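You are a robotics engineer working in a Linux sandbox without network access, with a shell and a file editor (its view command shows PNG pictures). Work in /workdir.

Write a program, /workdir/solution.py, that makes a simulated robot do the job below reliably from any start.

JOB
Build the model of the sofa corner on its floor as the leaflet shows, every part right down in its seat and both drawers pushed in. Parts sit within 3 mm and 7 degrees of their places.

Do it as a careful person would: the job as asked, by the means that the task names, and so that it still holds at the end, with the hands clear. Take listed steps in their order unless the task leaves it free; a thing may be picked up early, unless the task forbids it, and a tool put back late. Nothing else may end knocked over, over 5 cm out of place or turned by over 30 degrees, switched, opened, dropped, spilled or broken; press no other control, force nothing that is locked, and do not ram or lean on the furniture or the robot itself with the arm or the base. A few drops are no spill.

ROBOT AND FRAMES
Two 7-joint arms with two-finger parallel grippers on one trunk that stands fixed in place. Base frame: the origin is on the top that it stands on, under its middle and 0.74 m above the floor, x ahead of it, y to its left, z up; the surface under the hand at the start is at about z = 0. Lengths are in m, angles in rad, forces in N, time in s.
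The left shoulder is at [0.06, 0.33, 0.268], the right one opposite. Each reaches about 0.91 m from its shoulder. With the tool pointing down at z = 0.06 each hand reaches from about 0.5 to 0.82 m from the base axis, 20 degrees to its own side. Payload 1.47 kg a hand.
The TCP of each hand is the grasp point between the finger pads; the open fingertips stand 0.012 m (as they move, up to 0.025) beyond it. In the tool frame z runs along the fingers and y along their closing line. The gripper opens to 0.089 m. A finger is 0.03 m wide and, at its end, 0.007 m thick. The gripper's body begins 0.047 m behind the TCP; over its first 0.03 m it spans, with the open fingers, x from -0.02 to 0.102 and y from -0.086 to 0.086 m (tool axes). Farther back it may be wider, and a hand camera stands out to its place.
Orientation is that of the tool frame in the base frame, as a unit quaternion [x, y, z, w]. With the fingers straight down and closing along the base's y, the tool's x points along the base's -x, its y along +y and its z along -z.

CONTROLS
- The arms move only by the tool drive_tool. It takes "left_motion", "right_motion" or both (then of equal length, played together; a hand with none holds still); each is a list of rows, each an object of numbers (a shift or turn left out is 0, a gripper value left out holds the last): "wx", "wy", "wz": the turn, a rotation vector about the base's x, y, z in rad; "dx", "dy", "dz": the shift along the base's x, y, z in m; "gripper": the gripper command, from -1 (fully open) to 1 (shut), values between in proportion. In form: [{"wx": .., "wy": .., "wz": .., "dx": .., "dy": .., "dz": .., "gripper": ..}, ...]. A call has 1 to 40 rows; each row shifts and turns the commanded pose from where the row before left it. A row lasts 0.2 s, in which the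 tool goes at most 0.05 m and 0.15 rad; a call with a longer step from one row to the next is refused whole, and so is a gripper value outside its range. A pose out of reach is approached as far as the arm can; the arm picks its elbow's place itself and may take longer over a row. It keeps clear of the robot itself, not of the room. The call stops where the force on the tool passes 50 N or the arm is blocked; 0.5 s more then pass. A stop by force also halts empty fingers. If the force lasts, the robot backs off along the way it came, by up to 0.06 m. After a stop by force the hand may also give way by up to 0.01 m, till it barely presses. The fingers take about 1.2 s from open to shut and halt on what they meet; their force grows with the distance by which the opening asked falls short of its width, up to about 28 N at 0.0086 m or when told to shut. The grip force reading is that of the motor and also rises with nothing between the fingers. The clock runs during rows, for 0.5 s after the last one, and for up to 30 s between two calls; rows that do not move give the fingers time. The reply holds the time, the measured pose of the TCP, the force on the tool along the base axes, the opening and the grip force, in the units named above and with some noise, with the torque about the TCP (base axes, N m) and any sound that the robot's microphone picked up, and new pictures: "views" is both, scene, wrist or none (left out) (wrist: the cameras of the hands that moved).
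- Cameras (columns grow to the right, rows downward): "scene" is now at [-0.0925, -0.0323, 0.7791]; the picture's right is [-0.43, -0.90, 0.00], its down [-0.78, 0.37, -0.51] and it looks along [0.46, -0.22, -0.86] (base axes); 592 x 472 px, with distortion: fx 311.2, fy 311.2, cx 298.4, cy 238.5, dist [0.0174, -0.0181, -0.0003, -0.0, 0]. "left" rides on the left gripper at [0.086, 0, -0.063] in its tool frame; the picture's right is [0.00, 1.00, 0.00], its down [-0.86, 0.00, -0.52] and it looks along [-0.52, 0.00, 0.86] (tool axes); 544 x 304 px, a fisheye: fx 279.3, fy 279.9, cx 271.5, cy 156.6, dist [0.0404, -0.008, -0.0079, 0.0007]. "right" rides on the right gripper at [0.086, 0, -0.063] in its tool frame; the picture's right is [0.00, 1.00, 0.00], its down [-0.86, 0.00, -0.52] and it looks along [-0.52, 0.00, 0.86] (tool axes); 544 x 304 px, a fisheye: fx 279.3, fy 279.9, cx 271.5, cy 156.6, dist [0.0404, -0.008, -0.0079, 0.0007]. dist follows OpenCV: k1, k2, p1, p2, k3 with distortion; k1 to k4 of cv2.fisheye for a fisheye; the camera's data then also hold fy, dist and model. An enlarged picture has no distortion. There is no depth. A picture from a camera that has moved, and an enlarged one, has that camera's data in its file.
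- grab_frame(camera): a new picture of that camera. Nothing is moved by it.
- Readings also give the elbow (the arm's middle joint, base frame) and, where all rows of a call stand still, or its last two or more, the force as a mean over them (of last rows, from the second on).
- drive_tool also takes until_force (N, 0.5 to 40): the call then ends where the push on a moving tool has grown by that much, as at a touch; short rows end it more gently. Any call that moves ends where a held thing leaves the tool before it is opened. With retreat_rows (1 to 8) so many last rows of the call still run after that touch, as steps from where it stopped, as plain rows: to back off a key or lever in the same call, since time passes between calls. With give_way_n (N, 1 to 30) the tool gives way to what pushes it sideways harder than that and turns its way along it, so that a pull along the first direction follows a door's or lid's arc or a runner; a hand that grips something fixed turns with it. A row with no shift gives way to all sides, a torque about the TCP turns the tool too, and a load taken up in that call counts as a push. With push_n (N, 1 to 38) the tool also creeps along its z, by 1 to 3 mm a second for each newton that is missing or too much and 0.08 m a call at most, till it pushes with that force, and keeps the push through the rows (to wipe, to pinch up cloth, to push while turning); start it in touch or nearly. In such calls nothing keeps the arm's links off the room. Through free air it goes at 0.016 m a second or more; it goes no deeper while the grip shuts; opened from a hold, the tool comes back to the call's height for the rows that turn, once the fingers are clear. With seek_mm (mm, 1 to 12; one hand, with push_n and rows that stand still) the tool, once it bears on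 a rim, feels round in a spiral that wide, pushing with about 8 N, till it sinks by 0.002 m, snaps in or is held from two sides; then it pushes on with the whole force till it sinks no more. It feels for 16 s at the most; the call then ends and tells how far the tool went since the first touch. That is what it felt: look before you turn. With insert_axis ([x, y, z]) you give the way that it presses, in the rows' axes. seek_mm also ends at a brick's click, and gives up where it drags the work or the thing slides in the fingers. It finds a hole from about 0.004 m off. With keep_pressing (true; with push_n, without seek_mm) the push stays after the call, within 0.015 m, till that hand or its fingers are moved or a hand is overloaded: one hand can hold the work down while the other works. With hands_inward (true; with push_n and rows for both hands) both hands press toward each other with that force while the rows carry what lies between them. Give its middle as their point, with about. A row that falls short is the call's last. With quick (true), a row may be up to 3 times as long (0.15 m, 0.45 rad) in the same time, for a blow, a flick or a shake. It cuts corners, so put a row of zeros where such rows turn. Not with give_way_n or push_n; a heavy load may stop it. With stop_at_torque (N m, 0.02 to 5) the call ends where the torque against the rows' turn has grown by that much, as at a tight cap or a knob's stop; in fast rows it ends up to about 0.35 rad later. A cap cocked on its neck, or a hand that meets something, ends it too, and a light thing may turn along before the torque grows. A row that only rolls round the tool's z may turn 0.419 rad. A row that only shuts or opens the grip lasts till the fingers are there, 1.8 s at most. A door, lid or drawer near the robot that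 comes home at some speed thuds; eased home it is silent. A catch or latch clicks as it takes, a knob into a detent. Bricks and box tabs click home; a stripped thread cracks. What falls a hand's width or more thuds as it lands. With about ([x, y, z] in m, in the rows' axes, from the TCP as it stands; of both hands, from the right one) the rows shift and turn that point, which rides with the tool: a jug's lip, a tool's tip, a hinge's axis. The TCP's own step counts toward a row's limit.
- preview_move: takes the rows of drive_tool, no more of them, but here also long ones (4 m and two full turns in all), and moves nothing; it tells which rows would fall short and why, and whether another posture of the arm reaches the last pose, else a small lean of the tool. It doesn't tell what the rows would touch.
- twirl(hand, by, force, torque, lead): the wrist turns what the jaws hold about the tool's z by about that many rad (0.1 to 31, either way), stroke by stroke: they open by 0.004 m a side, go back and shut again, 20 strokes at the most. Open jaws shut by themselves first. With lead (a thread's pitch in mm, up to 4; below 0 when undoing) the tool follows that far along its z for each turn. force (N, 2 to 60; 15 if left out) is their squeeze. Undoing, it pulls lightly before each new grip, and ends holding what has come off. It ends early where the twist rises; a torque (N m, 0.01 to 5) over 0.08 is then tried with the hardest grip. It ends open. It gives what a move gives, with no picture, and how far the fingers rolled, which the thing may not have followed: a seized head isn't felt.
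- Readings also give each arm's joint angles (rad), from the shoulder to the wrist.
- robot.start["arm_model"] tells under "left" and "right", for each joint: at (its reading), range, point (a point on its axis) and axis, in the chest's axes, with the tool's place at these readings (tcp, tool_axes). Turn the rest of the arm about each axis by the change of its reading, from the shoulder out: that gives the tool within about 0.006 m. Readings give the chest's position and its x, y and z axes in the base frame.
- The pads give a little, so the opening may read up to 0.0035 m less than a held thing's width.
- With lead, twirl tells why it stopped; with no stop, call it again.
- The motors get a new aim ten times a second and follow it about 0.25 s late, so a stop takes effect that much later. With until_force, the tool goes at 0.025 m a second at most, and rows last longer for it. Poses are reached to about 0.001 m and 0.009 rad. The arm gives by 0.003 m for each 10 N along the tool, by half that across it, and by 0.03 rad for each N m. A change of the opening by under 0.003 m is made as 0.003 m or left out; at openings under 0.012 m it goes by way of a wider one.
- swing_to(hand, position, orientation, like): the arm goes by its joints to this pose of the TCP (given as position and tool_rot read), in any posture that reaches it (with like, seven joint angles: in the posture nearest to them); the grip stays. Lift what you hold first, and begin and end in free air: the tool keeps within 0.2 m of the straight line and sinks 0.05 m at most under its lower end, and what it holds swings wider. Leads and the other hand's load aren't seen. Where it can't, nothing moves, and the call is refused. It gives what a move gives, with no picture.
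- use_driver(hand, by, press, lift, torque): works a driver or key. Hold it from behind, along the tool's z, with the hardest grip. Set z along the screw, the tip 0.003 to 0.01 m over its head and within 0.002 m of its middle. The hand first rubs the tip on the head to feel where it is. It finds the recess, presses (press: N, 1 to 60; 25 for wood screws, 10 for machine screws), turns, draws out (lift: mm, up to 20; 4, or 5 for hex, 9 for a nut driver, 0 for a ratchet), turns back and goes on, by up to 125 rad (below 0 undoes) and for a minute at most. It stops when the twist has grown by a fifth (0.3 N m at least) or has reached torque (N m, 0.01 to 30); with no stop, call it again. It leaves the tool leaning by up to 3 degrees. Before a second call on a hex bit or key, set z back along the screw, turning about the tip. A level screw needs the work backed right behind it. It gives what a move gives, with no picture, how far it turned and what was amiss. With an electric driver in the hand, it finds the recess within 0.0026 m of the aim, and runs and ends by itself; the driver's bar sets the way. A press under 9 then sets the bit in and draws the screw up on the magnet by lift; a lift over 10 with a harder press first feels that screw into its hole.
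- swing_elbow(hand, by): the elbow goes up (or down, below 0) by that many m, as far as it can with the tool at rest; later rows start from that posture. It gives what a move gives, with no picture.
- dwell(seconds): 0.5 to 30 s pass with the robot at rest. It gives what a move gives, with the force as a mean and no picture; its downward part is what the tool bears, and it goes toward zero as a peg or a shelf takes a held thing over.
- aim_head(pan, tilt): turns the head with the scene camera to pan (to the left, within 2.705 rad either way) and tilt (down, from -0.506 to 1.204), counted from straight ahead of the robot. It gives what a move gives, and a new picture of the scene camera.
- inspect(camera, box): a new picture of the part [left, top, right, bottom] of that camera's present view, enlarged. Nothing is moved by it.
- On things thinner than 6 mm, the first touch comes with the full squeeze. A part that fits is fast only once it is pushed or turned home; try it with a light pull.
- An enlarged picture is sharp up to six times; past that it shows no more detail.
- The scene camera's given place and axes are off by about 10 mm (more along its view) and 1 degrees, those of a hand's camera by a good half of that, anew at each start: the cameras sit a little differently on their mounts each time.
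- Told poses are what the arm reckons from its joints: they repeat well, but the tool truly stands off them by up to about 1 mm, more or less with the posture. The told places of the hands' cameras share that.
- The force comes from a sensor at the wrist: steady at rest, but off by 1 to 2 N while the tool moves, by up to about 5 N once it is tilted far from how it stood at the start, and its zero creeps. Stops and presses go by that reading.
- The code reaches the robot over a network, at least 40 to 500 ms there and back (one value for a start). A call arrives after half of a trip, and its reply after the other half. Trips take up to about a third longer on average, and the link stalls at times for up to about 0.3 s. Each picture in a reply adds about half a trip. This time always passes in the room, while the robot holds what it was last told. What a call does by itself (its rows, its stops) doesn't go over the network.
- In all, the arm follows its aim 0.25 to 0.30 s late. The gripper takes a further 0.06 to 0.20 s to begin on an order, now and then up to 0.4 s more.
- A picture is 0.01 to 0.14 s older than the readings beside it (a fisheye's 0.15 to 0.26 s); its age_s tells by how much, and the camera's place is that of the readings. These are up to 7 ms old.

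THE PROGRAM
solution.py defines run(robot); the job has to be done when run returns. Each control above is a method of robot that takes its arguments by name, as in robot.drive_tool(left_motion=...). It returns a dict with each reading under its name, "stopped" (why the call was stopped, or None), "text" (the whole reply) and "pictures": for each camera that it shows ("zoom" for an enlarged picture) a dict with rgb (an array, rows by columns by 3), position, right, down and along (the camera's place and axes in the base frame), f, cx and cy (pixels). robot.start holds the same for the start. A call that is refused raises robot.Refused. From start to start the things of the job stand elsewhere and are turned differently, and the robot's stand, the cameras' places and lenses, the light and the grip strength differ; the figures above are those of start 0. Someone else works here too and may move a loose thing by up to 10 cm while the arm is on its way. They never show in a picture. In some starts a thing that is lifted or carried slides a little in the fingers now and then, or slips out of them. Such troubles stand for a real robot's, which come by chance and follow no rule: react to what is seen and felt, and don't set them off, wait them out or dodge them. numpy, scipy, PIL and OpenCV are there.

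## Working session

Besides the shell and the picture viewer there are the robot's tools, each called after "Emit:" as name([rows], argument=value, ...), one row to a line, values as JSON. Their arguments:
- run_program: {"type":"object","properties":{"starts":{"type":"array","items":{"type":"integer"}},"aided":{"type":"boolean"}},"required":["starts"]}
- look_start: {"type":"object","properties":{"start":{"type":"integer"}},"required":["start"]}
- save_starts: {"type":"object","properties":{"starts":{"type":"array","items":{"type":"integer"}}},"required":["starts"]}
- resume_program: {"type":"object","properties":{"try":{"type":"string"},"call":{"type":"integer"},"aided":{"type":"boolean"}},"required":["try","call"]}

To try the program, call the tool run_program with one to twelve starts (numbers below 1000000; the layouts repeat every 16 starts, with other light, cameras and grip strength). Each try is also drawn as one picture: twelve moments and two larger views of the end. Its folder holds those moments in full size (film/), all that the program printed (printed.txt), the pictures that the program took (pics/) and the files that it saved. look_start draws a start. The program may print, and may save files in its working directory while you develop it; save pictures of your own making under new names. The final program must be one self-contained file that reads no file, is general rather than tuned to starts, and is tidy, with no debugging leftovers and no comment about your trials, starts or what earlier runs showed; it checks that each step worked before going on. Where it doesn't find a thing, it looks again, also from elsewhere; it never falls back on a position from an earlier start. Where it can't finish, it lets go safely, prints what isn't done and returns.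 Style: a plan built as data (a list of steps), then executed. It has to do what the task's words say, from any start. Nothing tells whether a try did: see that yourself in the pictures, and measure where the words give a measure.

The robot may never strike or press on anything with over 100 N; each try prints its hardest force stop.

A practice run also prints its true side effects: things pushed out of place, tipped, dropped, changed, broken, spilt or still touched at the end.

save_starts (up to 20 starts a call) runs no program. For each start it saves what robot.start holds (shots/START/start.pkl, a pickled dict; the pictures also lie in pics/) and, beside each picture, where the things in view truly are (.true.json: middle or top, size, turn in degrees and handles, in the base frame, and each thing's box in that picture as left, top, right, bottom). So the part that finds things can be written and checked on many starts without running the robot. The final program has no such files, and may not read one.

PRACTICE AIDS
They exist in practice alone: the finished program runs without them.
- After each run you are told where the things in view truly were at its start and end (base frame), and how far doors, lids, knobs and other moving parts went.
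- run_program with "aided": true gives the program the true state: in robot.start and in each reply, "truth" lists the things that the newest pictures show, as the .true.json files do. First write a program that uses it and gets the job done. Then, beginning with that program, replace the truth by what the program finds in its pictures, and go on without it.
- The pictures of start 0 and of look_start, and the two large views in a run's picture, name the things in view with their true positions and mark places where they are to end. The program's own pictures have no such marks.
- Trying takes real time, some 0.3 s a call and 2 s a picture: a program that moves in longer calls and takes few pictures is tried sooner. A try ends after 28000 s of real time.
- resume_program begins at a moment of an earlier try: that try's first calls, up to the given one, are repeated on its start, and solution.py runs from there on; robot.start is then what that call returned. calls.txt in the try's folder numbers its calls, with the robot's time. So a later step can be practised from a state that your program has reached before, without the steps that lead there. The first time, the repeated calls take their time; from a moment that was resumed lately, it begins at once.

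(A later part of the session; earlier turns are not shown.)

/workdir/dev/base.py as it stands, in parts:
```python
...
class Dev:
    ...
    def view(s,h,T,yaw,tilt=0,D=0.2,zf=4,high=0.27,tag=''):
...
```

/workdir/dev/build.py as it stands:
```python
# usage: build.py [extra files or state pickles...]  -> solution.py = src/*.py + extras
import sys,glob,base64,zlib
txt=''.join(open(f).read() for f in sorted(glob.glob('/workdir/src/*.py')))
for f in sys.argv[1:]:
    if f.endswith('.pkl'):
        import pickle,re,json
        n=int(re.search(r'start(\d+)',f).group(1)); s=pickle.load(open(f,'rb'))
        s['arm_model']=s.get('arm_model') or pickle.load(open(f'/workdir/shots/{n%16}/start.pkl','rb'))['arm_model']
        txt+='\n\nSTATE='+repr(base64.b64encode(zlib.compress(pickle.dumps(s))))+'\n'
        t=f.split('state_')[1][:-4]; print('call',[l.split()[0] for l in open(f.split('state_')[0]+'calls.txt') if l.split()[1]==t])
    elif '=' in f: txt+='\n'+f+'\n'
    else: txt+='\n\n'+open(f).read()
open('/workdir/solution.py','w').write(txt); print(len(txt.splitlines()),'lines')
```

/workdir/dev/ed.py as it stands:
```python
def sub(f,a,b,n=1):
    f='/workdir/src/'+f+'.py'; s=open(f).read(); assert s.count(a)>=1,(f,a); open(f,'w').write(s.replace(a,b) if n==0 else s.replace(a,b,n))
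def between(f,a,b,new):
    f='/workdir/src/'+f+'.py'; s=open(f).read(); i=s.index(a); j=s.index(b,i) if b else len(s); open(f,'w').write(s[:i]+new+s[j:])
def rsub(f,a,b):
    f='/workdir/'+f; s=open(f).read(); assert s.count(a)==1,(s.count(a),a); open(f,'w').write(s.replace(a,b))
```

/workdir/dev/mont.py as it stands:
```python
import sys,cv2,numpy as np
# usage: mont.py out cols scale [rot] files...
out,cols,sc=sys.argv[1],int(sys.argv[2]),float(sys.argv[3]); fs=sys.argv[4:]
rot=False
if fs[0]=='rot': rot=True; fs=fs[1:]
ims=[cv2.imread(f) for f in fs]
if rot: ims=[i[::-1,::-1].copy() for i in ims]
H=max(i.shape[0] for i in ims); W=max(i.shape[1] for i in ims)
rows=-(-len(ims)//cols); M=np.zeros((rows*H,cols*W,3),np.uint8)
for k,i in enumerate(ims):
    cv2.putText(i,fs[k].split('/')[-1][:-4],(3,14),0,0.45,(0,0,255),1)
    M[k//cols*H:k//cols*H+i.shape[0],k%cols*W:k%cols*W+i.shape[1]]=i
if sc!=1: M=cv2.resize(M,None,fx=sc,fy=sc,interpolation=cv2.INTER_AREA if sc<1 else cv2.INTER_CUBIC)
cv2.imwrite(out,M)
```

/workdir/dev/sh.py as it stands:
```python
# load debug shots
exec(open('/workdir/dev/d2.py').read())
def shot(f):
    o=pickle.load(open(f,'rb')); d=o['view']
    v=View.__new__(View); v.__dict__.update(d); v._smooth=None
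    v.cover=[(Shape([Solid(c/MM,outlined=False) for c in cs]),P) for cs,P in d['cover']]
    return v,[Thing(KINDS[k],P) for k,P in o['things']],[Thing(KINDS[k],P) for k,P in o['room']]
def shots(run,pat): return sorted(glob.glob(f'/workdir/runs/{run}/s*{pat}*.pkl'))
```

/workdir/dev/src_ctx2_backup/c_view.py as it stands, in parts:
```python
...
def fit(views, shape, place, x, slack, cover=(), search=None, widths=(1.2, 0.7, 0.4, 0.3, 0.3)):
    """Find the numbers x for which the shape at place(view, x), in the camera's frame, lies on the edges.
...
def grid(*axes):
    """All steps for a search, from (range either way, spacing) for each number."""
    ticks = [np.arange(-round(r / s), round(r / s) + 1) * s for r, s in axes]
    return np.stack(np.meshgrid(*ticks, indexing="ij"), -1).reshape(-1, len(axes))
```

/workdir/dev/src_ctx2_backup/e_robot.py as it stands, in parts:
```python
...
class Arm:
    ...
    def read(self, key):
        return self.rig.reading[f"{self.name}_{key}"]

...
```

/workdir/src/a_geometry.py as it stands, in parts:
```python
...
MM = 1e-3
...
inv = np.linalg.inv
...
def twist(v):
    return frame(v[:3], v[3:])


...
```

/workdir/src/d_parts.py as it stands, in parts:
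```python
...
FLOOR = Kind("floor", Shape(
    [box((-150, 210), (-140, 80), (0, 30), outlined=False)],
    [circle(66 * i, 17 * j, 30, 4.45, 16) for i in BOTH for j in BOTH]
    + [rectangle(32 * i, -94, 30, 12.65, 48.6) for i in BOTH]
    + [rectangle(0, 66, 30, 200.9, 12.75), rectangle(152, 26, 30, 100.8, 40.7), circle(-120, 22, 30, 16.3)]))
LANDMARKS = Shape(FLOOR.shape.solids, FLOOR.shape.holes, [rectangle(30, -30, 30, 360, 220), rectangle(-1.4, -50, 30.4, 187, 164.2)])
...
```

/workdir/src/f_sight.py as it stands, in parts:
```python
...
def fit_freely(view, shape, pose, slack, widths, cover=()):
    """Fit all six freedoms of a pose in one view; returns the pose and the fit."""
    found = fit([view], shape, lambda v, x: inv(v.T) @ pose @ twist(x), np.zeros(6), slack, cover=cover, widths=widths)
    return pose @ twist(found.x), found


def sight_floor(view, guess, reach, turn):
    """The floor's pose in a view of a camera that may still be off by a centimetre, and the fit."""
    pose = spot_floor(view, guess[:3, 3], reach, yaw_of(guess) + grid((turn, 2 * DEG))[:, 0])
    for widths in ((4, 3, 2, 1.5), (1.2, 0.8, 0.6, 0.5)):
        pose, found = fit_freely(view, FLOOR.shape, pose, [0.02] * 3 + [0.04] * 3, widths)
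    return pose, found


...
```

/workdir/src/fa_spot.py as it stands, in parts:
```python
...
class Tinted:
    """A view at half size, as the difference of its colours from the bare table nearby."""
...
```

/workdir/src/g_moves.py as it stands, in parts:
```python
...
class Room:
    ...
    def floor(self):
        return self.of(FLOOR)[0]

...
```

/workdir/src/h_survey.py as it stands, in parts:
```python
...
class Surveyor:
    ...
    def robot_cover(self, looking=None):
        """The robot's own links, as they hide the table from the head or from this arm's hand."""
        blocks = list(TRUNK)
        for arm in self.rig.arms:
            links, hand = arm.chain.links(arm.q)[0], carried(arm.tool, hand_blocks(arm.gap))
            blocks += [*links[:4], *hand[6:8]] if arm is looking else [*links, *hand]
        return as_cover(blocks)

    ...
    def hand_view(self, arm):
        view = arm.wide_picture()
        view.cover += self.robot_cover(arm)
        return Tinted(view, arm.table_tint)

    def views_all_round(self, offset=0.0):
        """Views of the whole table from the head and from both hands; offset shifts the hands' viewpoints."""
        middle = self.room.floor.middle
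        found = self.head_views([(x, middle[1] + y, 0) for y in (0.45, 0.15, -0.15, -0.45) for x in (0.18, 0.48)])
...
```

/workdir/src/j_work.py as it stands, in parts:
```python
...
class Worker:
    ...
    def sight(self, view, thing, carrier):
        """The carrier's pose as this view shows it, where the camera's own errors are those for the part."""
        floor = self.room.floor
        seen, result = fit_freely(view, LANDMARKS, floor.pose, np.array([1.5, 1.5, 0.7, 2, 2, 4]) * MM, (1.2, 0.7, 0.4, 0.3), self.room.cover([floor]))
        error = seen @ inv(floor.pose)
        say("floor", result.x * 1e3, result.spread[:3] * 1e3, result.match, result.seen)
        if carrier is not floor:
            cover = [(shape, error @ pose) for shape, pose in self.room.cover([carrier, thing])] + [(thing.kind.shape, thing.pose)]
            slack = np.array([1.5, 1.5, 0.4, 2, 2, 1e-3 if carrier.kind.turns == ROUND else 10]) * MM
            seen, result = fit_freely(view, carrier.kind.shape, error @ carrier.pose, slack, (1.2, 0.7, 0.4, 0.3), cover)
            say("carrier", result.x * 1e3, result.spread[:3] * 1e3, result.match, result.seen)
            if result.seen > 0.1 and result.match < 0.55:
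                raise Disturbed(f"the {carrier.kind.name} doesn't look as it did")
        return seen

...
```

```bash
cd /workdir; for d in runs/042_* runs/044_* runs/045_*; do echo $d $(head -2 $d/printed.txt | tr '\n' ' ') "| floor off" $(grep "^floor" $d/log.txt | tr -d '[]' | awk '{m=sqrt($2*$2+$3*$3); if(m>M)M=m; s+=m*m; n++; if($11<0.7)b++} END{printf "rms %.2f max %.2f bad %d/%d", sqrt(s/n), M, b, n}'); done; cat dev/y7.py | head -50; sed -n 1,208p src/e_robot.py
```

```text
runs/042_start31 left 5 [0.27 0.25 0.47 0.3 0.59] right 5 [0.28 0.21 0.09 0.16 0.29] | floor off rms 128.56 max 340.13 bad 1/7
runs/042_start32 left 5 [0.65 0.49 0.27 0.34 0.12] right 5 [0.14 0.44 0.17 0.31 0.21] | floor off rms 128.41 max 339.75 bad 2/7
runs/042_start33 left 5 [0.42 0.26 0.27 0.2 0.52] right 5 [0.3 0.24 0.15 0.29 0.09] | floor off rms 128.69 max 340.47 bad 1/7
runs/042_start35 left 5 [0.43 0.23 0.29 0.21 0.13] right 5 [0.41 0.22 0.24 0.32 0.47] | floor off rms 98.24 max 340.30 bad 1/12
runs/042_start37 left 5 [0.42 0.41 0.36 0.38 0.21] right 4 [0.4 0.49 0.16 0.14] | floor off rms 109.80 max 290.51 bad 1/7
runs/042_start38 left 5 [0.08 0.44 0.12 0.13 0.21] right 5 [0.83 0.21 0.44 0.28 0.27] | floor off rms 120.30 max 340.27 bad 1/8
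runs/042_start39 left 5 [0.32 0.18 0.2 0.13 0.3 ] right 5 [0.84 0.36 0.26 0.52 0.41] | floor off rms 120.45 max 340.68 bad 1/8
runs/042_start40 left 5 [0.2 0.22 0.19 0.1 0.1 ] right 4 [0.46 0.49 0.3 0.27] | floor off rms 113.31 max 339.92 bad 1/9
runs/042_start41 left 5 [0.17 0.1 0.2 0.12 0.16] right 5 [0.62 0.48 0.35 0.16 0.12] | floor off rms 128.37 max 339.64 bad 1/7
runs/042_start42 left 5 [0.36 0.32 0.21 0.32 0.17] right 5 [0.4 0.76 0.26 0.37 0.15] | floor off rms 128.31 max 339.47 bad 1/7
runs/044_start31 left 5 [0.35 0.18 0.82 0.19 0.18] right 5 [0.54 0.38 0.1 0.14 0.5 ] | floor off rms 128.56 max 340.14 bad 1/7
runs/044_start32 left 5 [0.71 0.39 0.31 0.52 0.27] right 5 [0.33 0.34 0.25 0.45 0.28] | floor off rms 128.44 max 339.81 bad 1/7
runs/044_start34 left 5 [0.6 0.46 0.27 0.5 0.53] right 5 [0.33 0.29 0.35 0.22 0.13] | floor off rms 128.26 max 339.35 bad 1/7
runs/044_start35 left 5 [0.36 0.17 0.31 0.17 0.16] right 5 [0.59 0.24 0.16 0.3 0.37] | floor off rms 128.62 max 340.30 bad 1/7
runs/044_start36 right 6 [0.45 0.43 0.4 0.27 0.28 0.45] left 5 [0.17 0.17 0.39 0.15 0.41] | floor off rms 107.52 max 339.99 bad 1/10
runs/044_start37 left 5 [0.23 0.24 0.24 0.23 0.28] right 4 [0.57 0.42 0.14 0.25] | floor off rms 102.67 max 290.40 bad 1/8
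runs/044_start39 left 5 [0.26 0.21 0.34 0.19 0.16] right 5 [0.61 0.28 0.4 0.46 0.49] | floor off rms 120.50 max 340.81 bad 1/8
runs/044_start40 left 5 [0.14 0.12 0.24 0.23 0.14] right 4 [0.37 0.6 0.31 0.19] | floor off rms 120.22 max 340.02 bad 1/8
runs/045_start43 left 5 [0.95 0.48 0.36 0.51 1.17] right 5 [0.47 0.25 0.15 0.21 0.23] | floor off rms 51.26 max 340.01 bad 1/44
runs/045_start44 right 6 [0.74 0.35 1.17 0.46 0.35 0.75] left 5 [0.79 0.58 0.15 0.43 0.27] | floor off rms 40.30 max 339.41 bad 22/71
runs/045_start45 left 5 [0.38 0.5 0.22 0.28 0.4 ] right 5 [0.38 0.42 0.25 0.35 0.29] | floor off rms 51.18 max 339.45 bad 2/44
runs/045_start46 left 5 [0.16 0.18 0.27 0.19 0.15] right 5 [0.36 0.22 0.31 0.16 0.12] | floor off rms 53.10 max 340.02 bad 1/41
runs/045_start47 left 5 [0.26 0.22 0.2 0.26 0.18] right 5 [0.15 0.56 0.16 0.16 0.49] | floor off rms 52.48 max 340.08 bad 1/42
runs/045_start48 left 5 [0.4 0.4 0.18 0.15 0.35] right 4 [0.25 0.41 0.11 0.22] | floor off rms 50.66 max 339.81 bad 1/45
runs/045_start49 left 5 [0.22 0.33 0.34 0.12 0.32] right 6 [0.68 0.47 0.23 0.45 0.43 0.7 ] | floor off rms 49.07 max 339.98 bad 1/48
runs/045_start50 left 5 [0.23 0.1 0.27 0.16 0.17] right 6 [0.53 0.33 0.34 0.35 0.37 0.33] | floor off rms 49.61 max 340.07 bad 1/47
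runs/045_start51 left 5 [0.39 0.37 0.3 0.32 0.26] right 5 [0.23 0.18 0.18 0.25 0.41] | floor off rms 53.25 max 340.85 bad 3/41
runs/045_start52 right 6 [0.42 0.22 0.16 0.27 0.35 0.27] left 5 [0.27 0.33 0.08 0.28 0.43] | floor off rms 67.99 max 339.96 bad 1/25
runs/045_start53 left 5 [0.29 0.22 0.25 0.37 0.28] right 4 [0.35 0.37 0.17 0.32] | floor off rms 40.62 max 290.04 bad 3/51
runs/045_start54 left 5 [0.46 0.22 0.38 0.33 0.17] right 5 [0.33 0.19 0.29 0.37 0.26] | floor off rms 51.84 max 339.92 bad 2/43
exec(open('/workdir/dev/y5.py').read().split("if __name__")[0])
rng=np.random.default_rng(int(sys.argv[1]))
for run in sys.argv[2:]:
    L=cal_views(run); n=int(run.split('start')[1])
    st=pickle.load(open(sorted(glob.glob(f'runs/{run}/state_*.pkl'))[0],'rb'))
    floor=st['things'][0][1]
    cnt={l.split()[0]:int(l.split()[1]) for l in open(f'runs/{run}/printed.txt') if l.split()[:1] in(['left'],['right']) and l.split()[1].isdigit()}
    k=0; out=[]
    for name,c in cnt.items():
        a=name=='right'
        views=[make(f,None,st['arms'][a][3]) for _,f in L[k:k+c]]; k+=c
        D=[];M=[]
        for rep in range(5):
            g=floor@upright(*rng.normal(0,0.008,2),0,rng.normal(0,0.01))
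            fix,fl,mis=calibrate(views,g); D.append(step_between(np.eye(4),fix)*1e3); M.append(np.mean(mis)*1e3)
        D=np.array(D); E=D-np.median(D,0)
        out.append(f'{name[0]} {np.median(D,0).round(1)} dev {norm(E[:,:3],axis=1).max():.2f} {norm(E[:,3:],axis=1).max():.1f} mis {min(M):.2f}-{max(M):.2f}')
    print(run[4:],*out,sep=' | ',flush=True)


# ---------------------------------------------------------------------------
# The robot: arms, cameras and head
# ---------------------------------------------------------------------------

ROW_KEYS = ("dx", "dy", "dz", "wx", "wy", "wz")
CAMERA_PLACE = (0.086, 0.0, -0.063)
PARK_BEARING = 2.0
TRUNK = [capsule((0, 0, -0.05), (0, 0, 0.08), 0.052), block((-120, 66), (-26, 26), (40, 130), 5),
         capsule((0, 0, 0.1), (-0.135, 0, 0.6), 0.04)]


class Trouble(Exception):
    """Something went otherwise than planned. blame lists the stances, as (arm, tool frame), at which it did."""

    def __init__(self, what, blame=()):
        super().__init__(what)
        self.blame = list(blame)


class Refusal(Trouble):
    """The robot would not carry out a call."""


class Disturbed(Trouble):
    """What is built may have been moved."""


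class Lost(Trouble):
    """A part is not where it was thought to be."""

    def __init__(self, thing, how, blame=()):
        super().__init__(f"the {thing.kind.name} {how}", blame)
        self.thing = thing


def step_between(a, b):
    return np.r_[b[:3, 3] - a[:3, 3], turn_of(b @ inv(a))]


def stepped(T, step):
    return frame(T[:3, 3] + step[:3], Rotation.from_rotvec(step[3:]).as_matrix() @ T[:3, :3])


def as_rows(frames):
    return [dict(zip(ROW_KEYS, map(float, step_between(a, b)))) for a, b in zip(frames, frames[1:])]


def paced(frames, pace):
    """Frames along the same way, spaced so that no row is longer than pace."""
    steps = np.array([step_between(a, b) for a, b in zip(frames, frames[1:])])
    rows = np.maximum(norm(steps[:, :3], axis=1) / pace, norm(steps[:, 3:], axis=1) / 0.13)
    marks = np.r_[0, np.cumsum(rows + 1e-9)]
    places = np.interp(np.linspace(0, marks[-1], int(np.ceil(marks[-1])) + 1), marks, np.arange(len(marks)))
    index = np.minimum(places.astype(int), len(steps) - 1)
    return [stepped(frames[i], (place - i) * steps[i]) for i, place in zip(index, places)]


def box_around(view, pixel, width, height):
    """A box of pixels about this one that lies within the picture."""
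    half = np.minimum(np.array([width, height]) / 2, view.size / 2)
    middle = np.clip(pixel, half, view.size - half)
    return [int(round(v)) for v in (*(middle - half), *(middle + half))]


class Arm:
    """One arm with its hand and camera. aim is the tool frame that it was last told."""

    def __init__(self, rig, name):
        start = rig.robot.start
        self.rig, self.name = rig, name
        self.chain = Chain(start["arm_model"][name], frame(start["chest position"], np.array(start["chest axes"]).T))
        self.parking = self.chain.poised(np.sign(self.chain.foot[1]) * PARK_BEARING)
        self.parked = False
        self.aim = self.tool
        self.lens = View(start["pictures"][name])
        self.mount = frame(CAMERA_PLACE, (inv(self.tool) @ self.lens.told)[:3, :3])
        self.fix, self.table_tint = np.eye(4), None
        self.offsets = []
        self.centres = [0.0]    # where on the closing line the camera has seen the middles of gripped parts

    def read(self, key):
        return self.rig.reading[f"{self.name}_{key}"]

    @property
    def tool(self):
        return frame(self.read("position"), Rotation.from_quat(self.read("tool_rot")).as_matrix())

    @property
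    def q(self):
        return np.array(self.read("joint angles"))

    @property
    def gap(self):
        return self.read("finger_gap")

    @property
    def force(self):
        return np.array(self.read("ft_force"))

    def play(self, rows, **options):
        """Run rows; returns why they were stopped, if they were."""
        self.parked = False
        stopped = self.rig.call("drive_tool", **{f"{self.name}_motion": rows}, **options)["stopped"]
        for row in rows:
            self.aim = stepped(self.aim, np.array([row.get(key, 0.0) for key in ROW_KEYS]))
        lag = step_between(self.aim, self.tool)
        astray = stopped or "push_n" in options or norm(lag[:3]) > 3 * MM or norm(lag[3:]) > 0.03
        self.aim = stepped(self.aim, lag * (1.0 if astray else 0.2))
        return stopped

    def drive(self, *stretches, pace=0.045, rest=1, grip=None, **options):
        """Go along stretches of tool frames, with a halt between them; returns why it stopped short, if it did."""
        rows, at = [], self.aim
        for stretch in stretches:
            frames = paced([at, *np.reshape(stretch, (-1, 4, 4))], pace)
            if np.abs(frames[-1] - at).max() > 1e-4:
                rows += [{}] * bool(rows) + as_rows(frames)
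            at = frames[-1]
        rows += [{}] * max(rest, not rows)
        if grip is not None:
            rows[0] = {**rows[0], "gripper": float(np.clip(1 - 2 * grip / OPEN, -1, 1))}
        for first in range(0, len(rows), 40):
            stopped = self.play(rows[first:first + 40], **options)
            if stopped:
                return stopped
        return None

    def set_gap(self, gap):
        self.play([{"gripper": float(np.clip(1 - 2 * gap / OPEN, -1, 1))}])

    def can_follow(self, frames):
        """Whether the robot itself finds this way open."""
        reply = self.rig.call("preview_move", **{f"{self.name}_motion": as_rows([self.aim, *frames])})
        if "fall short" in reply["text"]: say("preview", reply["text"][:400].replace("\n", "|"))
        return "fall short" not in reply["text"]

    def swing(self, posture, splits=2):
        """Go to a posture by the joints, in shorter swings where the robot finds no way for a long one."""
        T = self.chain.forward(posture)[0][0]
        self.parked = False
        try:
            stopped = self.rig.call("swing_to", hand=self.name, position=T[:3, 3].tolist(), like=posture.tolist(),
                                    orientation=Rotation.from_matrix(T[:3, :3]).as_quat().tolist())["stopped"]
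        except Refusal:
            if not splits:
                raise
            self.swing(self.chain.poised((self.q[0] + posture[0]) / 2 * self.chain.sense, (self.q[6] + posture[6]) / 2), splits - 1)
            return self.swing(posture, splits - 1)
        self.aim = self.tool
        if stopped:
            raise Trouble(f"the {self.name} arm was stopped: {stopped}")

    def camera(self, tool):
        return tool @ self.mount @ self.fix

    def picture(self, middle, radius):
        """An enlarged picture from the hand that takes in a ball about this point."""
        local = apply(inv(self.camera(self.tool)), middle)
        width = np.clip(2 * self.lens.focal[0] * radius / norm(local), self.lens.size[0] / 6, self.lens.size[0] / 1.5)
        box = box_around(self.lens, self.lens.pixel(local), width, 40)
        picture = self.rig.call("inspect", camera=self.name, box=box)["pictures"]["zoom"]
        self.offsets.append(picture["position"] - apply(self.tool, CAMERA_PLACE))
        view = View({**picture, "position": picture["position"] - np.mean(self.offsets, 0)}, self.fix)
        view.tool = view.told @ inv(self.mount)
        view.cover = [(Shape([box_with_margin(r) for r in finger_ranges(self.gap)]), view.tool)]
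        view.bounds[:, 1] = np.clip(view.centre[1] + view.focal[1] * np.array((-0.78, 0.68)), 0, view.size[1] - 1)
        return view

    def wide_picture(self):
        return self.picture(apply(self.camera(self.tool), (0, 0, 0.4)), 1.0)


def box_with_margin(ranges):
    x, y, z = np.array(ranges, float)
    return box(x + (-1, 1), y + (-0.3, 0.3), z + (-1, 0))


class Rig:
    """The robot and its newest readings."""

    def __init__(self, robot):
        self.robot, self.reading = robot, robot.start
        self.arms = [Arm(self, "left"), Arm(self, "right")]
        self.head = View(robot.start["pictures"]["scene"])
        self.head_fix, self.table_tint = np.eye(4), None

    def call(self, control, **arguments):
        try:
            reply = getattr(self.robot, control)(**arguments)
        except self.robot.Refused as refusal:
            raise Refusal(f"{control} was refused: {refusal}") from refusal
        if "left_position" in reply:
            self.reading = reply
        return reply

    def other(self, arm):
        return self.arms[arm is self.arms[0]]

    def turn_head(self, pan, tilt):
        self.head = View(self.call("aim_head", pan=pan, tilt=tilt)["pictures"]["scene"], self.head_fix)
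        return self.head

    def picture(self, middle, zoom):
        """An enlarged picture from the head."""
        box = box_around(self.head, self.head.project(middle), *self.head.size / zoom)
        return View(self.call("inspect", camera="scene", box=box)["pictures"]["zoom"], self.head_fix)
```

```bash
cd /workdir; cat dev/y5.py; for d in runs/045_*; do echo $d $(grep "^floor \[" $d/log.txt | tr -d '[]' | awk '{m=sqrt($2*$2+$3*$3); if(m>M)M=m; s+=m*m; n++; if($11<0.7)b++} END{printf "rms %.2f max %.2f bad %d/%d", sqrt(s/n), M, b, n}'); done; grep "^floor \[\|^seat [LR]" runs/045_start44/log.txt | cut -c1-90 | head -50
```

```text
exec(open('/workdir/dev/sh.py').read())
import json
from PIL import Image
def load_pic(f):
    d=json.load(open(f)); d['rgb']=np.array(Image.open(f[:-4]+'png').convert('RGB')); return {k:(np.array(v) if isinstance(v,list) else v) for k,v in d.items()}
def cal_views(run):
    fs=sorted(glob.glob(f'/workdir/runs/{run}/pics/*.json'))
    out=[]; seen_head=0
    for f in fs:
        n=int(f.split('/')[-1][:3]) if f.split('/')[-1][3]=='_' else 9999
        if n==0 or n>130: continue
        d=json.load(open(f))
        if 'scene' in f and out: break
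        if 'zoom' in f and d['position'][2]<0.6: out.append((n,f))
    return out
def make(f,lens,mount):
    v=View(load_pic(f)); v.tool=v.told@inv(mount)
    v.cover=[(Shape([box_with_margin(r) for r in finger_ranges(OPEN)]),v.tool)]
    v.bounds[:,1]=np.clip(v.centre[1]+v.focal[1]*np.array((-0.78,0.68)),0,v.size[1]-1)
    return v
if __name__=='__main__':
    run=sys.argv[1]
    L=cal_views(run); print([n for n,_ in L])
    rig=Rig(FakeRobot(int(run.split('start')[1])))
    st=pickle.load(open(sorted(glob.glob(f'runs/{run}/state_*.pkl'))[0],'rb'))
    floor=st['things'][0][1]
    views=[make(f,None,rig.arms[1].mount) for _,f in L[-5:]]
    _s=solve_fix
    def solve_fix(*a):
        r=_s(*a); print('   n',len(a[0]),'fix',step_between(np.eye(4),r[0])*1e3,'floor',r[1][:2,3]*1e3,r[2]*1e3); return r
    _f=fit_freely
    def fit_freely(view,*a,**k):
        r=_f(view,*a,**k); print(views.index(view),r[1].x*1e3,'%.2f %.2f'%(r[1].match,r[1].seen)); return r
    calibrate(views,floor)
    cv2.imwrite('pics/m.png',cv2.resize(np.hstack([v.rgb[::-1,::-1,::-1] for v in views]),None,fx=0.5,fy=0.5))
runs/045_start43 rms 0.63 max 1.52 bad 0/43
runs/045_start44 rms 1.14 max 2.05 bad 21/70
runs/045_start45 rms 0.67 max 1.63 bad 1/43
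runs/045_start46 rms 0.50 max 1.50 bad 0/40
runs/045_start47 rms 0.51 max 1.01 bad 0/41
runs/045_start48 rms 0.39 max 0.73 bad 0/44
runs/045_start49 rms 0.50 max 0.92 bad 0/47
runs/045_start50 rms 0.39 max 0.89 bad 0/46
runs/045_start51 rms 1.43 max 2.04 bad 2/40
runs/045_start52 rms 0.36 max 0.63 bad 0/24
runs/045_start53 rms 0.62 max 1.23 bad 2/50
runs/045_start54 rms 0.51 max 1.13 bad 1/42
seat L leg from [205. 426.  20.] w13 t-15/-15 m9/9 h[0, -1, 23] so22 to [356.49  96.71  20
floor [ 0.58 -0.52 -0.13  0.87  0.43 -0.04] [0.27 0.15 0.23] 0.93 0.40
floor [ 0.42 -0.42 -0.19  0.74  0.48  0.06] [0.22 0.13 0.25] 0.92 0.41
seat R leg from [ 92. 125.  20.] w13 t-0/-0 m9/9 h[0, 0, 18] so22 to [356.34 -35.29  20.  
floor [-0.32  1.75 -0.51  0.78  1.32  5.03] [0.23 0.15 0.27] 0.96 0.35
floor [-0.32  1.67 -0.39  0.89  0.98  5.35] [0.18 0.13 0.28] 0.93 0.35
seat L leg from [423. 260.  20.] w13 t-0/-0 m9/9 h[0, 0, 18] so22 to [322.49  96.75  20.  
floor [ 0.56 -0.71 -0.26  0.78  0.42 -0.28] [0.13 0.11 0.19] 0.94 0.37
floor [ 0.41 -0.65 -0.35  0.9   0.55 -0.42] [0.13 0.12 0.23] 0.91 0.35
seat R leg from [251. 250.  19.] w13 t-0/-0 m9/9 h[0, 0, 22] so22 to [322.34 -35.25  20.  
floor [-0.42  1.37  0.51  0.04  0.43  3.3 ] [0.15 0.11 0.22] 0.87 0.37
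floor [-0.46  1.41 -0.32  1.11  0.43  3.5 ] [0.12 0.13 0.26] 0.90 0.29
seat R base from [300. 296.  12.] w58 t-0/-0 m5/9 h[0, 0, 4] so19 to [339.41  30.73  52.  
floor [-0.19  2.04 -0.64  0.7   0.53  1.7 ] [0.34 0.12 0.22] 0.98 0.24
floor [-0.85  1.72 -0.61 -0.21  2.47  2.3 ] [0.13 0.1  0.19] 0.95 0.54
seat L pad from [434. 412.   7.] w41 t-0/-0 m9/9 h[-4, 0, 7] so20 to [331.25  63.44  68.  
floor [ 0.49 -0.54 -0.18  0.05  0.94 -1.78] [0.27 0.13 0.21] 0.96 0.33
floor [ 0.29 -0.68 -0.04  0.56  1.32 -0.87] [0.23 0.12 0.24] 0.92 0.36
seat L pad from [492.  50.   7.] w41 t-0/-0 m5/9 h[4, 0, 7] so20 to [331.17  -1.96  68.  ]
floor [ 0.52 -0.77  0.12 -0.08  1.07 -2.44] [0.16 0.12 0.19] 0.95 0.42
floor [ 0.19 -0.48  0.09  0.39  1.79 -1.8 ] [0.14 0.1  0.19] 0.94 0.45
seat L back from [563. 327.  25.] w15 t0/0 m9/9 h[0, 0, 29] so20 to [360.61  30.7   68.  ]
floor [ 0.32 -0.66 -0.1   0.12  0.76 -1.65] [0.15 0.1  0.25] 0.95 0.43
floor [-0.26 -0.54 -0.16  0.13  0.85 -1.24] [0.14 0.1  0.26] 0.94 0.56
seat L armrest from [469. 520.  16.] w17 t-0/-0 m9/9 h[0, 0, 19] so56 to [331.3  105.94  6
floor [-0.4  -0.13 -0.82  0.86  0.75  0.91] [0.13 0.12 0.28] 0.90 0.53
floor [-0.07 -0.19 -0.56  0.67  0.71  0.21] [0.15 0.12 0.27] 0.93 0.43
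floor [-0.09 -0.27 -0.68  0.76  0.56  0.88] [0.12 0.12 0.27] 0.92 0.48
seat L armrest from [370. 292.  16.] w17 t-0/-0 m9/9 h[0, 0, 19] so56 to [331.13 -44.46  6
floor [-0.13 -0.26 -0.13  0.38  1.39  0.03] [0.17 0.11 0.25] 0.94 0.56
floor [ 0.24 -0.28  0.18  0.17  0.84 -0.26] [0.21 0.12 0.25] 0.94 0.44
floor [ 0.16 -0.26 -0.11  0.56  1.44 -0.34] [0.15 0.13 0.29] 0.94 0.43
seat L trestle from [ 341. -203.   25.] w48 t-0/-0 m9/5 h[0, 0, 17] so22 to [245.45  62.84
floor [ 0.42 -0.19  0.33 -0.22  0.88  0.55] [0.26 0.15 0.31] 0.92 0.16
floor [ 0.31 -0.37  0.23 -0.14  0.48  0.35] [0.24 0.14 0.35] 0.85 0.22
seat L trestle from [ 227. -271.   25.] w48 t-0/-0 m9/5 h[-8, 0, 17] so22 to [245.38  -1.1
floor [ 0.86 -0.57 -0.01 -0.03  0.29  0.01] [0.25 0.23 0.44] 0.95 0.13
floor [ 0.71 -0.59  0.01 -0.06  0.29  0.33] [0.24 0.23 0.44] 0.94 0.13
floor [ 0.23 -0.53  0.6  -0.31  0.93  0.36] [0.21 0.15 0.35] 0.77 0.26
seat R table top from [ 556. -483.    4.] w54 t0/0 m9/9 h[0, 0, 2] so21 to [245.41  30.84 
floor [-0.05  1.21 -0.09  0.01 -0.06 -1.26] [1.49 0.31 0.68] 0.49 0.11
floor [-1.24  1.38 -0.64  0.4   1.37  2.92] [0.8  0.19 0.57] 0.89 0.19
seat R lamp stand from [ 157. -271.   56.] w12 t-30/-30 m9/9 h[0, -5, 83] so22 to [361.55 
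floor [-1.24  0.84  0.26 -0.04  0.12 -0.32] [0.21 0.64 0.48] 0.92 0.13
floor [-1.13  0.64  0.22 -0.09  0.05  0.22] [0.22 0.62 0.53] 0.88 0.12
seat R lampshade from [ 389. -545.   14.] w36 t-0/-0 m9/9 h[0, 0, 5] so24 to [361.55 150.7
floor [-0.77  1.69 -0.6   0.21 -0.06  1.37] [0.27 0.18 0.48] 0.88 0.55
floor [-0.94  1.76 -0.66  0.28 -0.09  1.44] [0.24 0.15 0.5 ] 0.83 0.55
seat L sideboard from [ 125. -117.   39.] w40 t0/0 m9/9 h[0, 0, 59] so22 to [ 365.24 -121.
floor [ 0.54 -0.49  0.08 -0.1   0.08 -1.51] [0.24 0.4  0.49] 0.87 0.16
```

```bash
cd /workdir; cat > /tmp/e2.py <<'EOF'
exec(open('/workdir/dev/ed.py').read())
between('f_sight','def fit_freely(','def sight_floor(','''def fit_freely(view, shape, pose, slack, widths, cover=(), search=None):
    """Fit all six freedoms of a pose in one view; returns the pose and the fit."""
    found = fit([view], shape, lambda v, x: inv(v.T) @ pose @ twist(x), np.zeros(6), slack, cover, search, widths)
    return pose @ twist(found.x), found


def fit_near(view, shape, pose, slack, cover):
    """Fit a pose that is known about as well as a hand's camera is, searching round it if need be."""
    widths, steps = (1.2, 0.7, 0.4, 0.3), grid((4 * MM, 0.5 * MM), (4 * MM, 0.5 * MM), *[(0, 1)] * 4)
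    near = fit_freely(view, shape, pose, slack, widths, cover)
    if near[1].match > 0.85:
        return near
    far = fit_freely(view, shape, pose, slack, widths, cover, (steps, 6 * MM, 0.6 * MM))
    return far if far[1].match > near[1].match + 0.1 else near


def floor_error(view, floor, cover):
    """The move by which a view from a hand shows the floor off its place; and the fit."""
    seen, found = fit_near(view, LANDMARKS, floor, np.array([1.5, 1.5, 0.7, 2, 2, 4]) * MM, cover)
    return seen @ inv(floor), found


''')
sub('j_work','''        seen, result = fit_freely(view, LANDMARKS, floor.pose, np.array([1.5, 1.5, 0.7, 2, 2, 4]) * MM, (1.2, 0.7, 0.4, 0.3), self.room.cover([floor]))
        error = seen @ inv(floor.pose)
''','''        error, result = floor_error(view, floor.pose, self.room.cover([floor]))
        seen = error @ floor.pose
''')
sub('j_work','''fit_freely(view, carrier.kind.shape, error @ carrier.pose, slack, (1.2, 0.7, 0.4, 0.3), cover)''','''fit_near(view, carrier.kind.shape, error @ carrier.pose, slack, cover)''')
sub('h_survey','''        view.cover += self.robot_cover(arm)
        return Tinted(view, arm.table_tint)
''','''        view.cover += self.robot_cover(arm)
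        error, found = floor_error(view, self.room.floor.pose, self.room.cover([self.room.floor]))
        if found.seen > 0.15 and found.match > 0.75:
            view.T = inv(error) @ view.T
        return Tinted(view, arm.table_tint)
''')
EOF
python /tmp/e2.py; cat dev/d2.py | head -20; cat > dev/z1.py <<'EOF'
exec(open('/workdir/dev/sh.py').read())
for run in sys.argv[1:]:
    n=0;ch=0
    for f in shots(run,'_seat_')+shots(run,'_after_')+shots(run,'_review')[::2]:
        v,th,room=shot(f)
        fl=[t for t in room if t.kind is FLOOR][0]
        cover=[(t.kind.shape,t.pose) for t in room if t is not fl]
        sl=np.array([1.5, 1.5, 0.7, 2, 2, 4]) * MM
        a=fit_freely(v,LANDMARKS,fl.pose,sl,(1.2,0.7,0.4,0.3),cover)[1]
        b=floor_error(v,fl.pose,cover)[1]; n+=1
        if a.match!=b.match or b.match<0.75:
            print(run[4:],f.split('/')[-1][:-4],(a.x[:3]*1e3).round(1),'%.2f'%a.match,'->',(b.x[:3]*1e3).round(1),'%.2f %.2f'%(b.match,b.seen))
    print(run,n)
EOF
python dev/build.py dev/x7.py; python dev/z1.py 045_start44 045_start51 045_start53 045_start45 045_start54
```

```text
# offline access to survey2.pkl
exec(open('/workdir/dev/chk.py').read().split("if __name__")[0])
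LOG=[]
class FakeRobot:
    class Refused(Exception): pass
    def __init__(s,n): s.start=pickle.load(open(f'/workdir/shots/{n%16}/start.pkl','rb'))
def load2(n,views=True):
    o=pickle.load(open(latest(n),'rb'))
    rig=Rig(FakeRobot(n)); room=Room(rig); room.things=[Thing(KINDS[k],P) for k,P in o['room']]
    T=[]
    if views:
        for d in o['views']:
            v=View.__new__(View); v.__dict__.update(d); v._smooth=None
            v.cover=[(Shape([Solid(c/MM,outlined=False) for c in cs]),P) for cs,P in d['cover']]
            k=0 if 'tool' not in d else 1+int(norm(v.eye[:2]-rig.arms[1].chain.foot[:2])<norm(v.eye[:2]-rig.arms[0].chain.foot[:2]))
            T.append(Tinted(v,o['tint'][k]))
    return rig,room,T
2737 lines
start44 s058_seat_tabletop [-0.1  1.2 -0.1] 0.49 -> [-1.6  1.  -0.7] 0.77 0.14
start44 s074_seat_vase [-0.4 -0.  -0. ] 0.25 -> [-0.4  1.9 -0.2] 0.83 0.22
start44 s089_seat_vase [-0.3  0.2 -0.1] 0.22 -> [-0.4  1.6 -0.2] 0.87 0.21
start44 s098_seat_vase [-0.7  0.1 -0.1] 0.26 -> [-0.7  1.8 -0.1] 0.85 0.22
start44 s128_seat_back [-0.8 -0.5 -0.6] 0.50 -> [-0.8  1.6 -0.6] 0.89 0.35
start44 s129_seat_back [-0.8 -0.6 -0.2] 0.43 -> [-0.8  1.8 -0.4] 0.88 0.32
start44 s130_seat_back [-0.7 -0.7 -0.2] 0.40 -> [-0.7  1.7 -0.4] 0.85 0.34
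start44 s131_seat_back [-0.7 -0.5 -0.2] 0.41 -> [-0.7  1.9 -0.4] 0.88 0.32
start44 s142_seat_back [-1.  -0.5 -0.6] 0.50 -> [-1.   1.7 -0.6] 0.88 0.35
start44 s178_seat_armrest [ 1.  -0.1  0. ] 0.69 -> [ 1.  -0.1  0. ] 0.69 0.25
start44 s195_seat_vase [-0.3  0.  -0. ] 0.23 -> [-0.4  1.6 -0.2] 0.83 0.22
start44 s217_seat_vase [-0.3 -0.2 -0.1] 0.28 -> [-0.5  1.9 -0.3] 0.86 0.22
start44 s226_seat_vase [-0.2  0.1 -0.1] 0.26 -> [-0.4  1.8 -0.2] 0.88 0.22
start44 s249_seat_drawer [-0.4  0.   0.1] 0.65 -> [-0.4  0.   0.1] 0.65 0.05
start44 s256_seat_window [-0.7  0.  -0.1] 0.40 -> [-0.7  1.7 -0.1] 0.94 0.12
start44 s257_seat_window [-0.7 -0.1 -0.1] 0.34 -> [-0.7  1.8 -0.1] 0.94 0.12
start44 s258_seat_window [-0.6 -0.2 -0.1] 0.54 -> [-0.6  1.7 -0.1] 0.79 0.09
start44 s161_after_back [-0.8 -0.4 -0.3] 0.45 -> [-0.9  1.8 -0.5] 0.92 0.38
start44 s183_after_vase [-0.6 -0.1 -0.1] 0.40 -> [-0.8  1.8 -0.2] 0.78 0.20
start44 s205_after_vase [-0.6 -0.2 -0.2] 0.47 -> [-0.8  1.6 -0.3] 0.80 0.20
start44 s227_after_vase [-0.7 -0.3 -0.1] 0.43 -> [-0.9  1.7 -0.3] 0.83 0.20
start44 s253_after_drawer [-0.5  1.5 -0. ] 0.66 -> [-0.5  1.5 -0. ] 0.66 0.20
start44 s259_after_window [-0.9 -0.5 -0.5] 0.72 -> [-0.9 -0.5 -0.5] 0.72 0.32
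start44 s267_review_sideboard [-0.9  1.6 -0.2] 0.59 -> [-0.9  1.6 -0.2] 0.59 0.38
045_start44 112
start51 s056_seat_trestle [ 0.5 -0.9  0.5] 0.59 -> [ 1.9 -0.8  0.8] 0.91 0.28
start51 s104_seat_drawer [-0.1 -0.  -0.1] 0.68 -> [-0.1 -0.  -0.1] 0.68 0.05
start51 s061_after_trestle [ 1.1 -1.5  0.1] 0.75 -> [ 1.1 -1.5  0.1] 0.75 0.27
start51 s065_after_tabletop [ 0.8  1.  -0.3] 0.60 -> [ 0.9 -1.3 -0.1] 0.78 0.14
start51 s127_review_window [ 0.1  0.1 -0. ] 0.69 -> [ 0.1  0.1 -0. ] 0.69 0.35
045_start51 55
start53 s069_seat_tabletop [-0.1  0.4 -0.1] 0.73 -> [-0.1  0.4 -0.1] 0.73 0.10
start53 s099_seat_drawer [-0.3  0.  -0.3] 0.64 -> [-0.3  0.  -0.3] 0.64 0.05
start53 s108_seat_drawer [-0.3  0.  -0.1] 0.68 -> [-0.3  0.  -0.1] 0.68 0.05
start53 s103_after_drawer [-0.5  0.5 -0.2] 0.69 -> [-0.5  0.5 -0.2] 0.69 0.21
start53 s119_after_window [-0.2  0.1 -0.4] 0.56 -> [-0.2  0.1 -0.4] 0.56 0.33
045_start53 64
start45 s063_seat_tabletop [ 0.8  0.2 -0.1] 0.53 -> [ 0.8  0.2 -0.1] 0.53 0.05
start45 s112_seat_drawer [0.8 0.2 0. ] 0.70 -> [0.8 0.2 0. ] 0.70 0.06
start45 s116_after_drawer [ 0.6  0.6 -0.1] 0.72 -> [ 0.6  0.6 -0.1] 0.72 0.24
start45 s105_review_base [-0.5 -0.1  0.2] 0.70 -> [-0.5 -0.1  0.2] 0.70 0.60
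start45 s136_review_window [-0.7 -0.7  0.2] 0.70 -> [-0.7 -0.7  0.2] 0.70 0.37
045_start45 54
start54 s074_seat_drawer [-0.1  0.   0.2] 0.67 -> [-0.1  0.   0.2] 0.67 0.05
start54 s083_seat_drawer [-0.4  0.   0.2] 0.74 -> [-0.4  0.   0.2] 0.74 0.04
start54 s087_after_drawer [-0.1  1.   0.1] 0.64 -> [-0.1  1.   0.1] 0.64 0.18
start54 s092_after_window [-0.1 -0.3 -0.1] 0.74 -> [-0.1 -0.3 -0.1] 0.74 0.24
start54 s095_review_window [ 0.4 -0.3  0.3] 0.73 -> [ 0.4 -0.3  0.3] 0.73 0.47
045_start54 47
```

```bash
cd /workdir; for s in 43 45 46 47 48 49 50 51 53 54; do echo "-- $s: $(tail -n +3 runs/045_start$s/printed.txt | grep -v "trestle is not where\|trestle can't be" | cut -c1-150 | tr '\n' '|')"; done; grep -h "^review window" runs/045_*/log.txt | cut -c1-130
```

```text
-- 43: On the way to the leg: the left arm was stopped: stopped in row 5 (left hand): the arm was blocked (arm near the other arm); the commanded pose is now|rear left leg: the left hand can't reach the leg that way.|left seat pad: the pad has been moved.|left trestle: the trestle is not clearly seen in its seat.|1340 s|The model is built.|
-- 45: left trestle: the trestle is not clearly seen in its seat.|lampshade: the lampshade could not be gripped.|On the way with the sideboard: the right arm was stopped: stopped in row 5 (right hand): the held thing left the tool; the commanded pose is now the m|sideboard: the sideboard slipped out of the fingers.|On the way with the drawer: the right arm was stopped: stopped in row 15 (right hand): the held thing left the tool; the commanded pose is now the mea|left drawer: the drawer slipped out of the fingers.|1622 s|The model is built.|
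-- 46: On the way with the pad: the right arm was stopped: stopped in row 6 (right hand): the held thing left the tool; the commanded pose is now the measure|left seat pad: the pad slipped out of the fingers.|right trestle: the trestle could not be gripped.|right trestle: the trestle is not clearly seen in its seat.|table top: the table top has been moved.|right drawer: the drawer may have toppled.|1787 s|The model is built.|
-- 47: right trestle: the trestle is not clearly seen in its seat.|lampshade: the lampshade is not clearly seen in its seat.|1292 s|The model is built.|
-- 48: window: it needs a closer look.|1271 s|The model is built.|
-- 49: On the way with the back: the right arm was stopped: stopped in row 5 (right hand): the held thing left the tool; the commanded pose is now the measur|sofa back: the back slipped out of the fingers.|sofa back: the back doesn't go into its seat.|sofa back: the back may have toppled.|On the way with the trestle: the right arm was stopped: stopped in row 5 (right hand): the held thing left the tool; the commanded pose is now the mea|right trestle: the trestle slipped out of the fingers.|1497 s|The model is built.|
-- 50: window: it needs a closer look.|1942 s|The model is built.|
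-- 51: On the way with the pad: the left arm was stopped: stopped in row 5 (left hand): the held thing left the tool; the commanded pose is now the measured |right seat pad: the pad slipped out of the fingers.|table top: the table top is not clearly seen in its seat.|lamp stand: the lamp stand is not clearly seen in its seat.|1461 s|The model is built.|
-- 53: front right leg: the leg can't be taken as it was seen.|sofa back: the base doesn't look as it did.|lamp stand: the lamp stand is not clearly seen in its seat.|window: it needs a closer look.|1700 s|The model is built.|
-- 54: 1133 s|The model is built.|
review window 0.83/0.37 0.97/0.61 0.84/0.60 0.82/0.39 0.98/0.72 0.99/0.43 [ 0.29 -0.25  0.17]
review window 0.85/0.38 0.88/0.50 0.89/0.38 0.82/0.50 0.99/0.37 0.83/0.33 [ 0.74  0.74 -0.58]
review window 0.83/0.33 0.96/0.54 0.87/0.54 0.79/0.50 0.98/0.50 0.88/0.49 [-0.4   0.34  0.42]
review window 0.77/0.31 0.97/0.58 0.86/0.57 0.80/0.41 0.98/0.26 1.00/0.40 [-0.07  0.81  0.51]
review window 0.83/0.38 0.96/0.57 0.85/0.51 0.70/0.45 0.96/0.49 0.84/0.55 [ 0.19 -0.21  0.9 ]
review window 0.34/0.34 0.86/0.60 0.43/0.63 0.32/0.41 0.99/0.59 0.99/0.41 [-0.2   3.25  4.83]
review window 0.84/0.36 0.98/0.58 0.87/0.63 0.83/0.40 0.99/0.47 1.00/0.38 [-0.13  0.54 -0.36]
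review window 0.74/0.34 0.97/0.61 0.81/0.62 0.75/0.44 0.98/0.62 0.99/0.42 [0.01 0.43 0.06]
review window 0.29/0.32 0.88/0.60 0.35/0.57 0.27/0.38 0.88/0.25 0.96/0.41 [-0.51  3.05  2.2 ]
review window 0.89/0.34 0.98/0.58 0.92/0.59 0.84/0.40 0.98/0.16 1.00/0.38 [0.11 0.3  0.28]
review window 0.85/0.34 0.97/0.46 0.88/0.44 0.85/0.47 0.96/0.35 0.77/0.38 [ 0.09 -0.48 -0.19]
review window 0.36/0.30 0.94/0.54 0.44/0.66 0.78/0.42 0.94/0.38 0.37/0.54 [0.02 0.99 3.59]
review window 0.78/0.34 0.98/0.58 0.75/0.68 0.91/0.28 1.00/0.33 0.86/0.54 [-0.08 -0.61 -0.63]
review window 0.73/0.32 0.96/0.58 0.85/0.57 0.80/0.42 0.98/0.27 0.99/0.40 [-0.37 -1.04  0.08]
```

```bash
cd /workdir; rm -f pics/m.png; python -c "
from PIL import Image
print(Image.open('runs/045_start43/final.jpg').size)"; python dev/mont.py pics/m.png 2 0.8 runs/045_start{43,44,45,46,47,48}/final.jpg; grep -n "def finish" -A22 dev/x7.py
```

```text
(592, 476)
23:def finish(b):
24-    fl=b.room.floor
25-    b.rig.turn_head(float(np.arctan2(fl.middle[1],0.45)),HEAD_TILT); v=b.rig.picture(fl.middle+0.03*UP,4)
26-    cv2.imwrite('final.jpg',v.rgb[...,::-1])
27-    pickle.dump([(t.kind.name,t.pose,t.seated) for t in b.room.things],open('room.pkl','wb'))
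28-    say('floor pose',fl.pose[:3,3]*1e3,yaw_of(fl.pose)/DEG); print(clock(),'s')
29-def state_of(b):
30-    R=b.room
31-    return dict(things=[(t.kind.name,t.pose,t.seated,t.doubt,t.fallen) for t in R.things],fixtures=R.fixtures,bounds=R.bounds,wall=R.wall,sides=R.sides,
32-        done={n:R.things.index(t) for n,t in b.done.items() if t in R.things},lost=[R.things.index(t) for t in R.sought if t in R.things],
33-        arms=[(a.fix,a.table_tint,a.offsets[:40],a.mount,a.parked) for a in b.rig.arms],centres=[a.centres for a in b.rig.arms],head=(b.rig.head_fix,b.rig.table_tint),time=b.rig.reading['time_s'],truth=TRUTH[0],arm_model=b.rig.robot.start['arm_model'])
34-def restore(b,s):
35-    kinds={k.name:k for k in list(globals().values()) if isinstance(k,Kind)}; R=b.room
36-    R.things[:]=[Thing(kinds[k],*more) for k,*more in s['things']]
37-    R.fixtures,R.bounds,R.wall,R.sides=s['fixtures'],s['bounds'],s['wall'],s['sides']
38-    b.done={n:R.things[i] for n,i in s['done'].items()}; R.sought=[R.things[i] for i in s['lost']]
39-    for a,x in zip(b.rig.arms,s['arms']): a.fix,a.table_tint,a.offsets,a.mount,a.parked=x
40-    b.rig.head_fix,b.rig.table_tint=s['head']
41-    for a,x in zip(b.rig.arms,s.get('centres',())): a.centres=x
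42-def mark(b,step):
43-    BUILDER[0]=b; t=b.rig.reading['time_s']
44-    say('==',step.name,'t',t,clock())
45-    if b.worker.carry is None: pickle.dump(state_of(b),open(f'state_{t:.1f}.pkl','wb'))
```

```bash
cd /workdir; rm -f pics/m.png; python dev/mont.py pics/m.png 3 1.0 runs/045_start{43,44,45,46,47,48,49,50,51,53,54}/final.jpg
```

```text
(no output)
```

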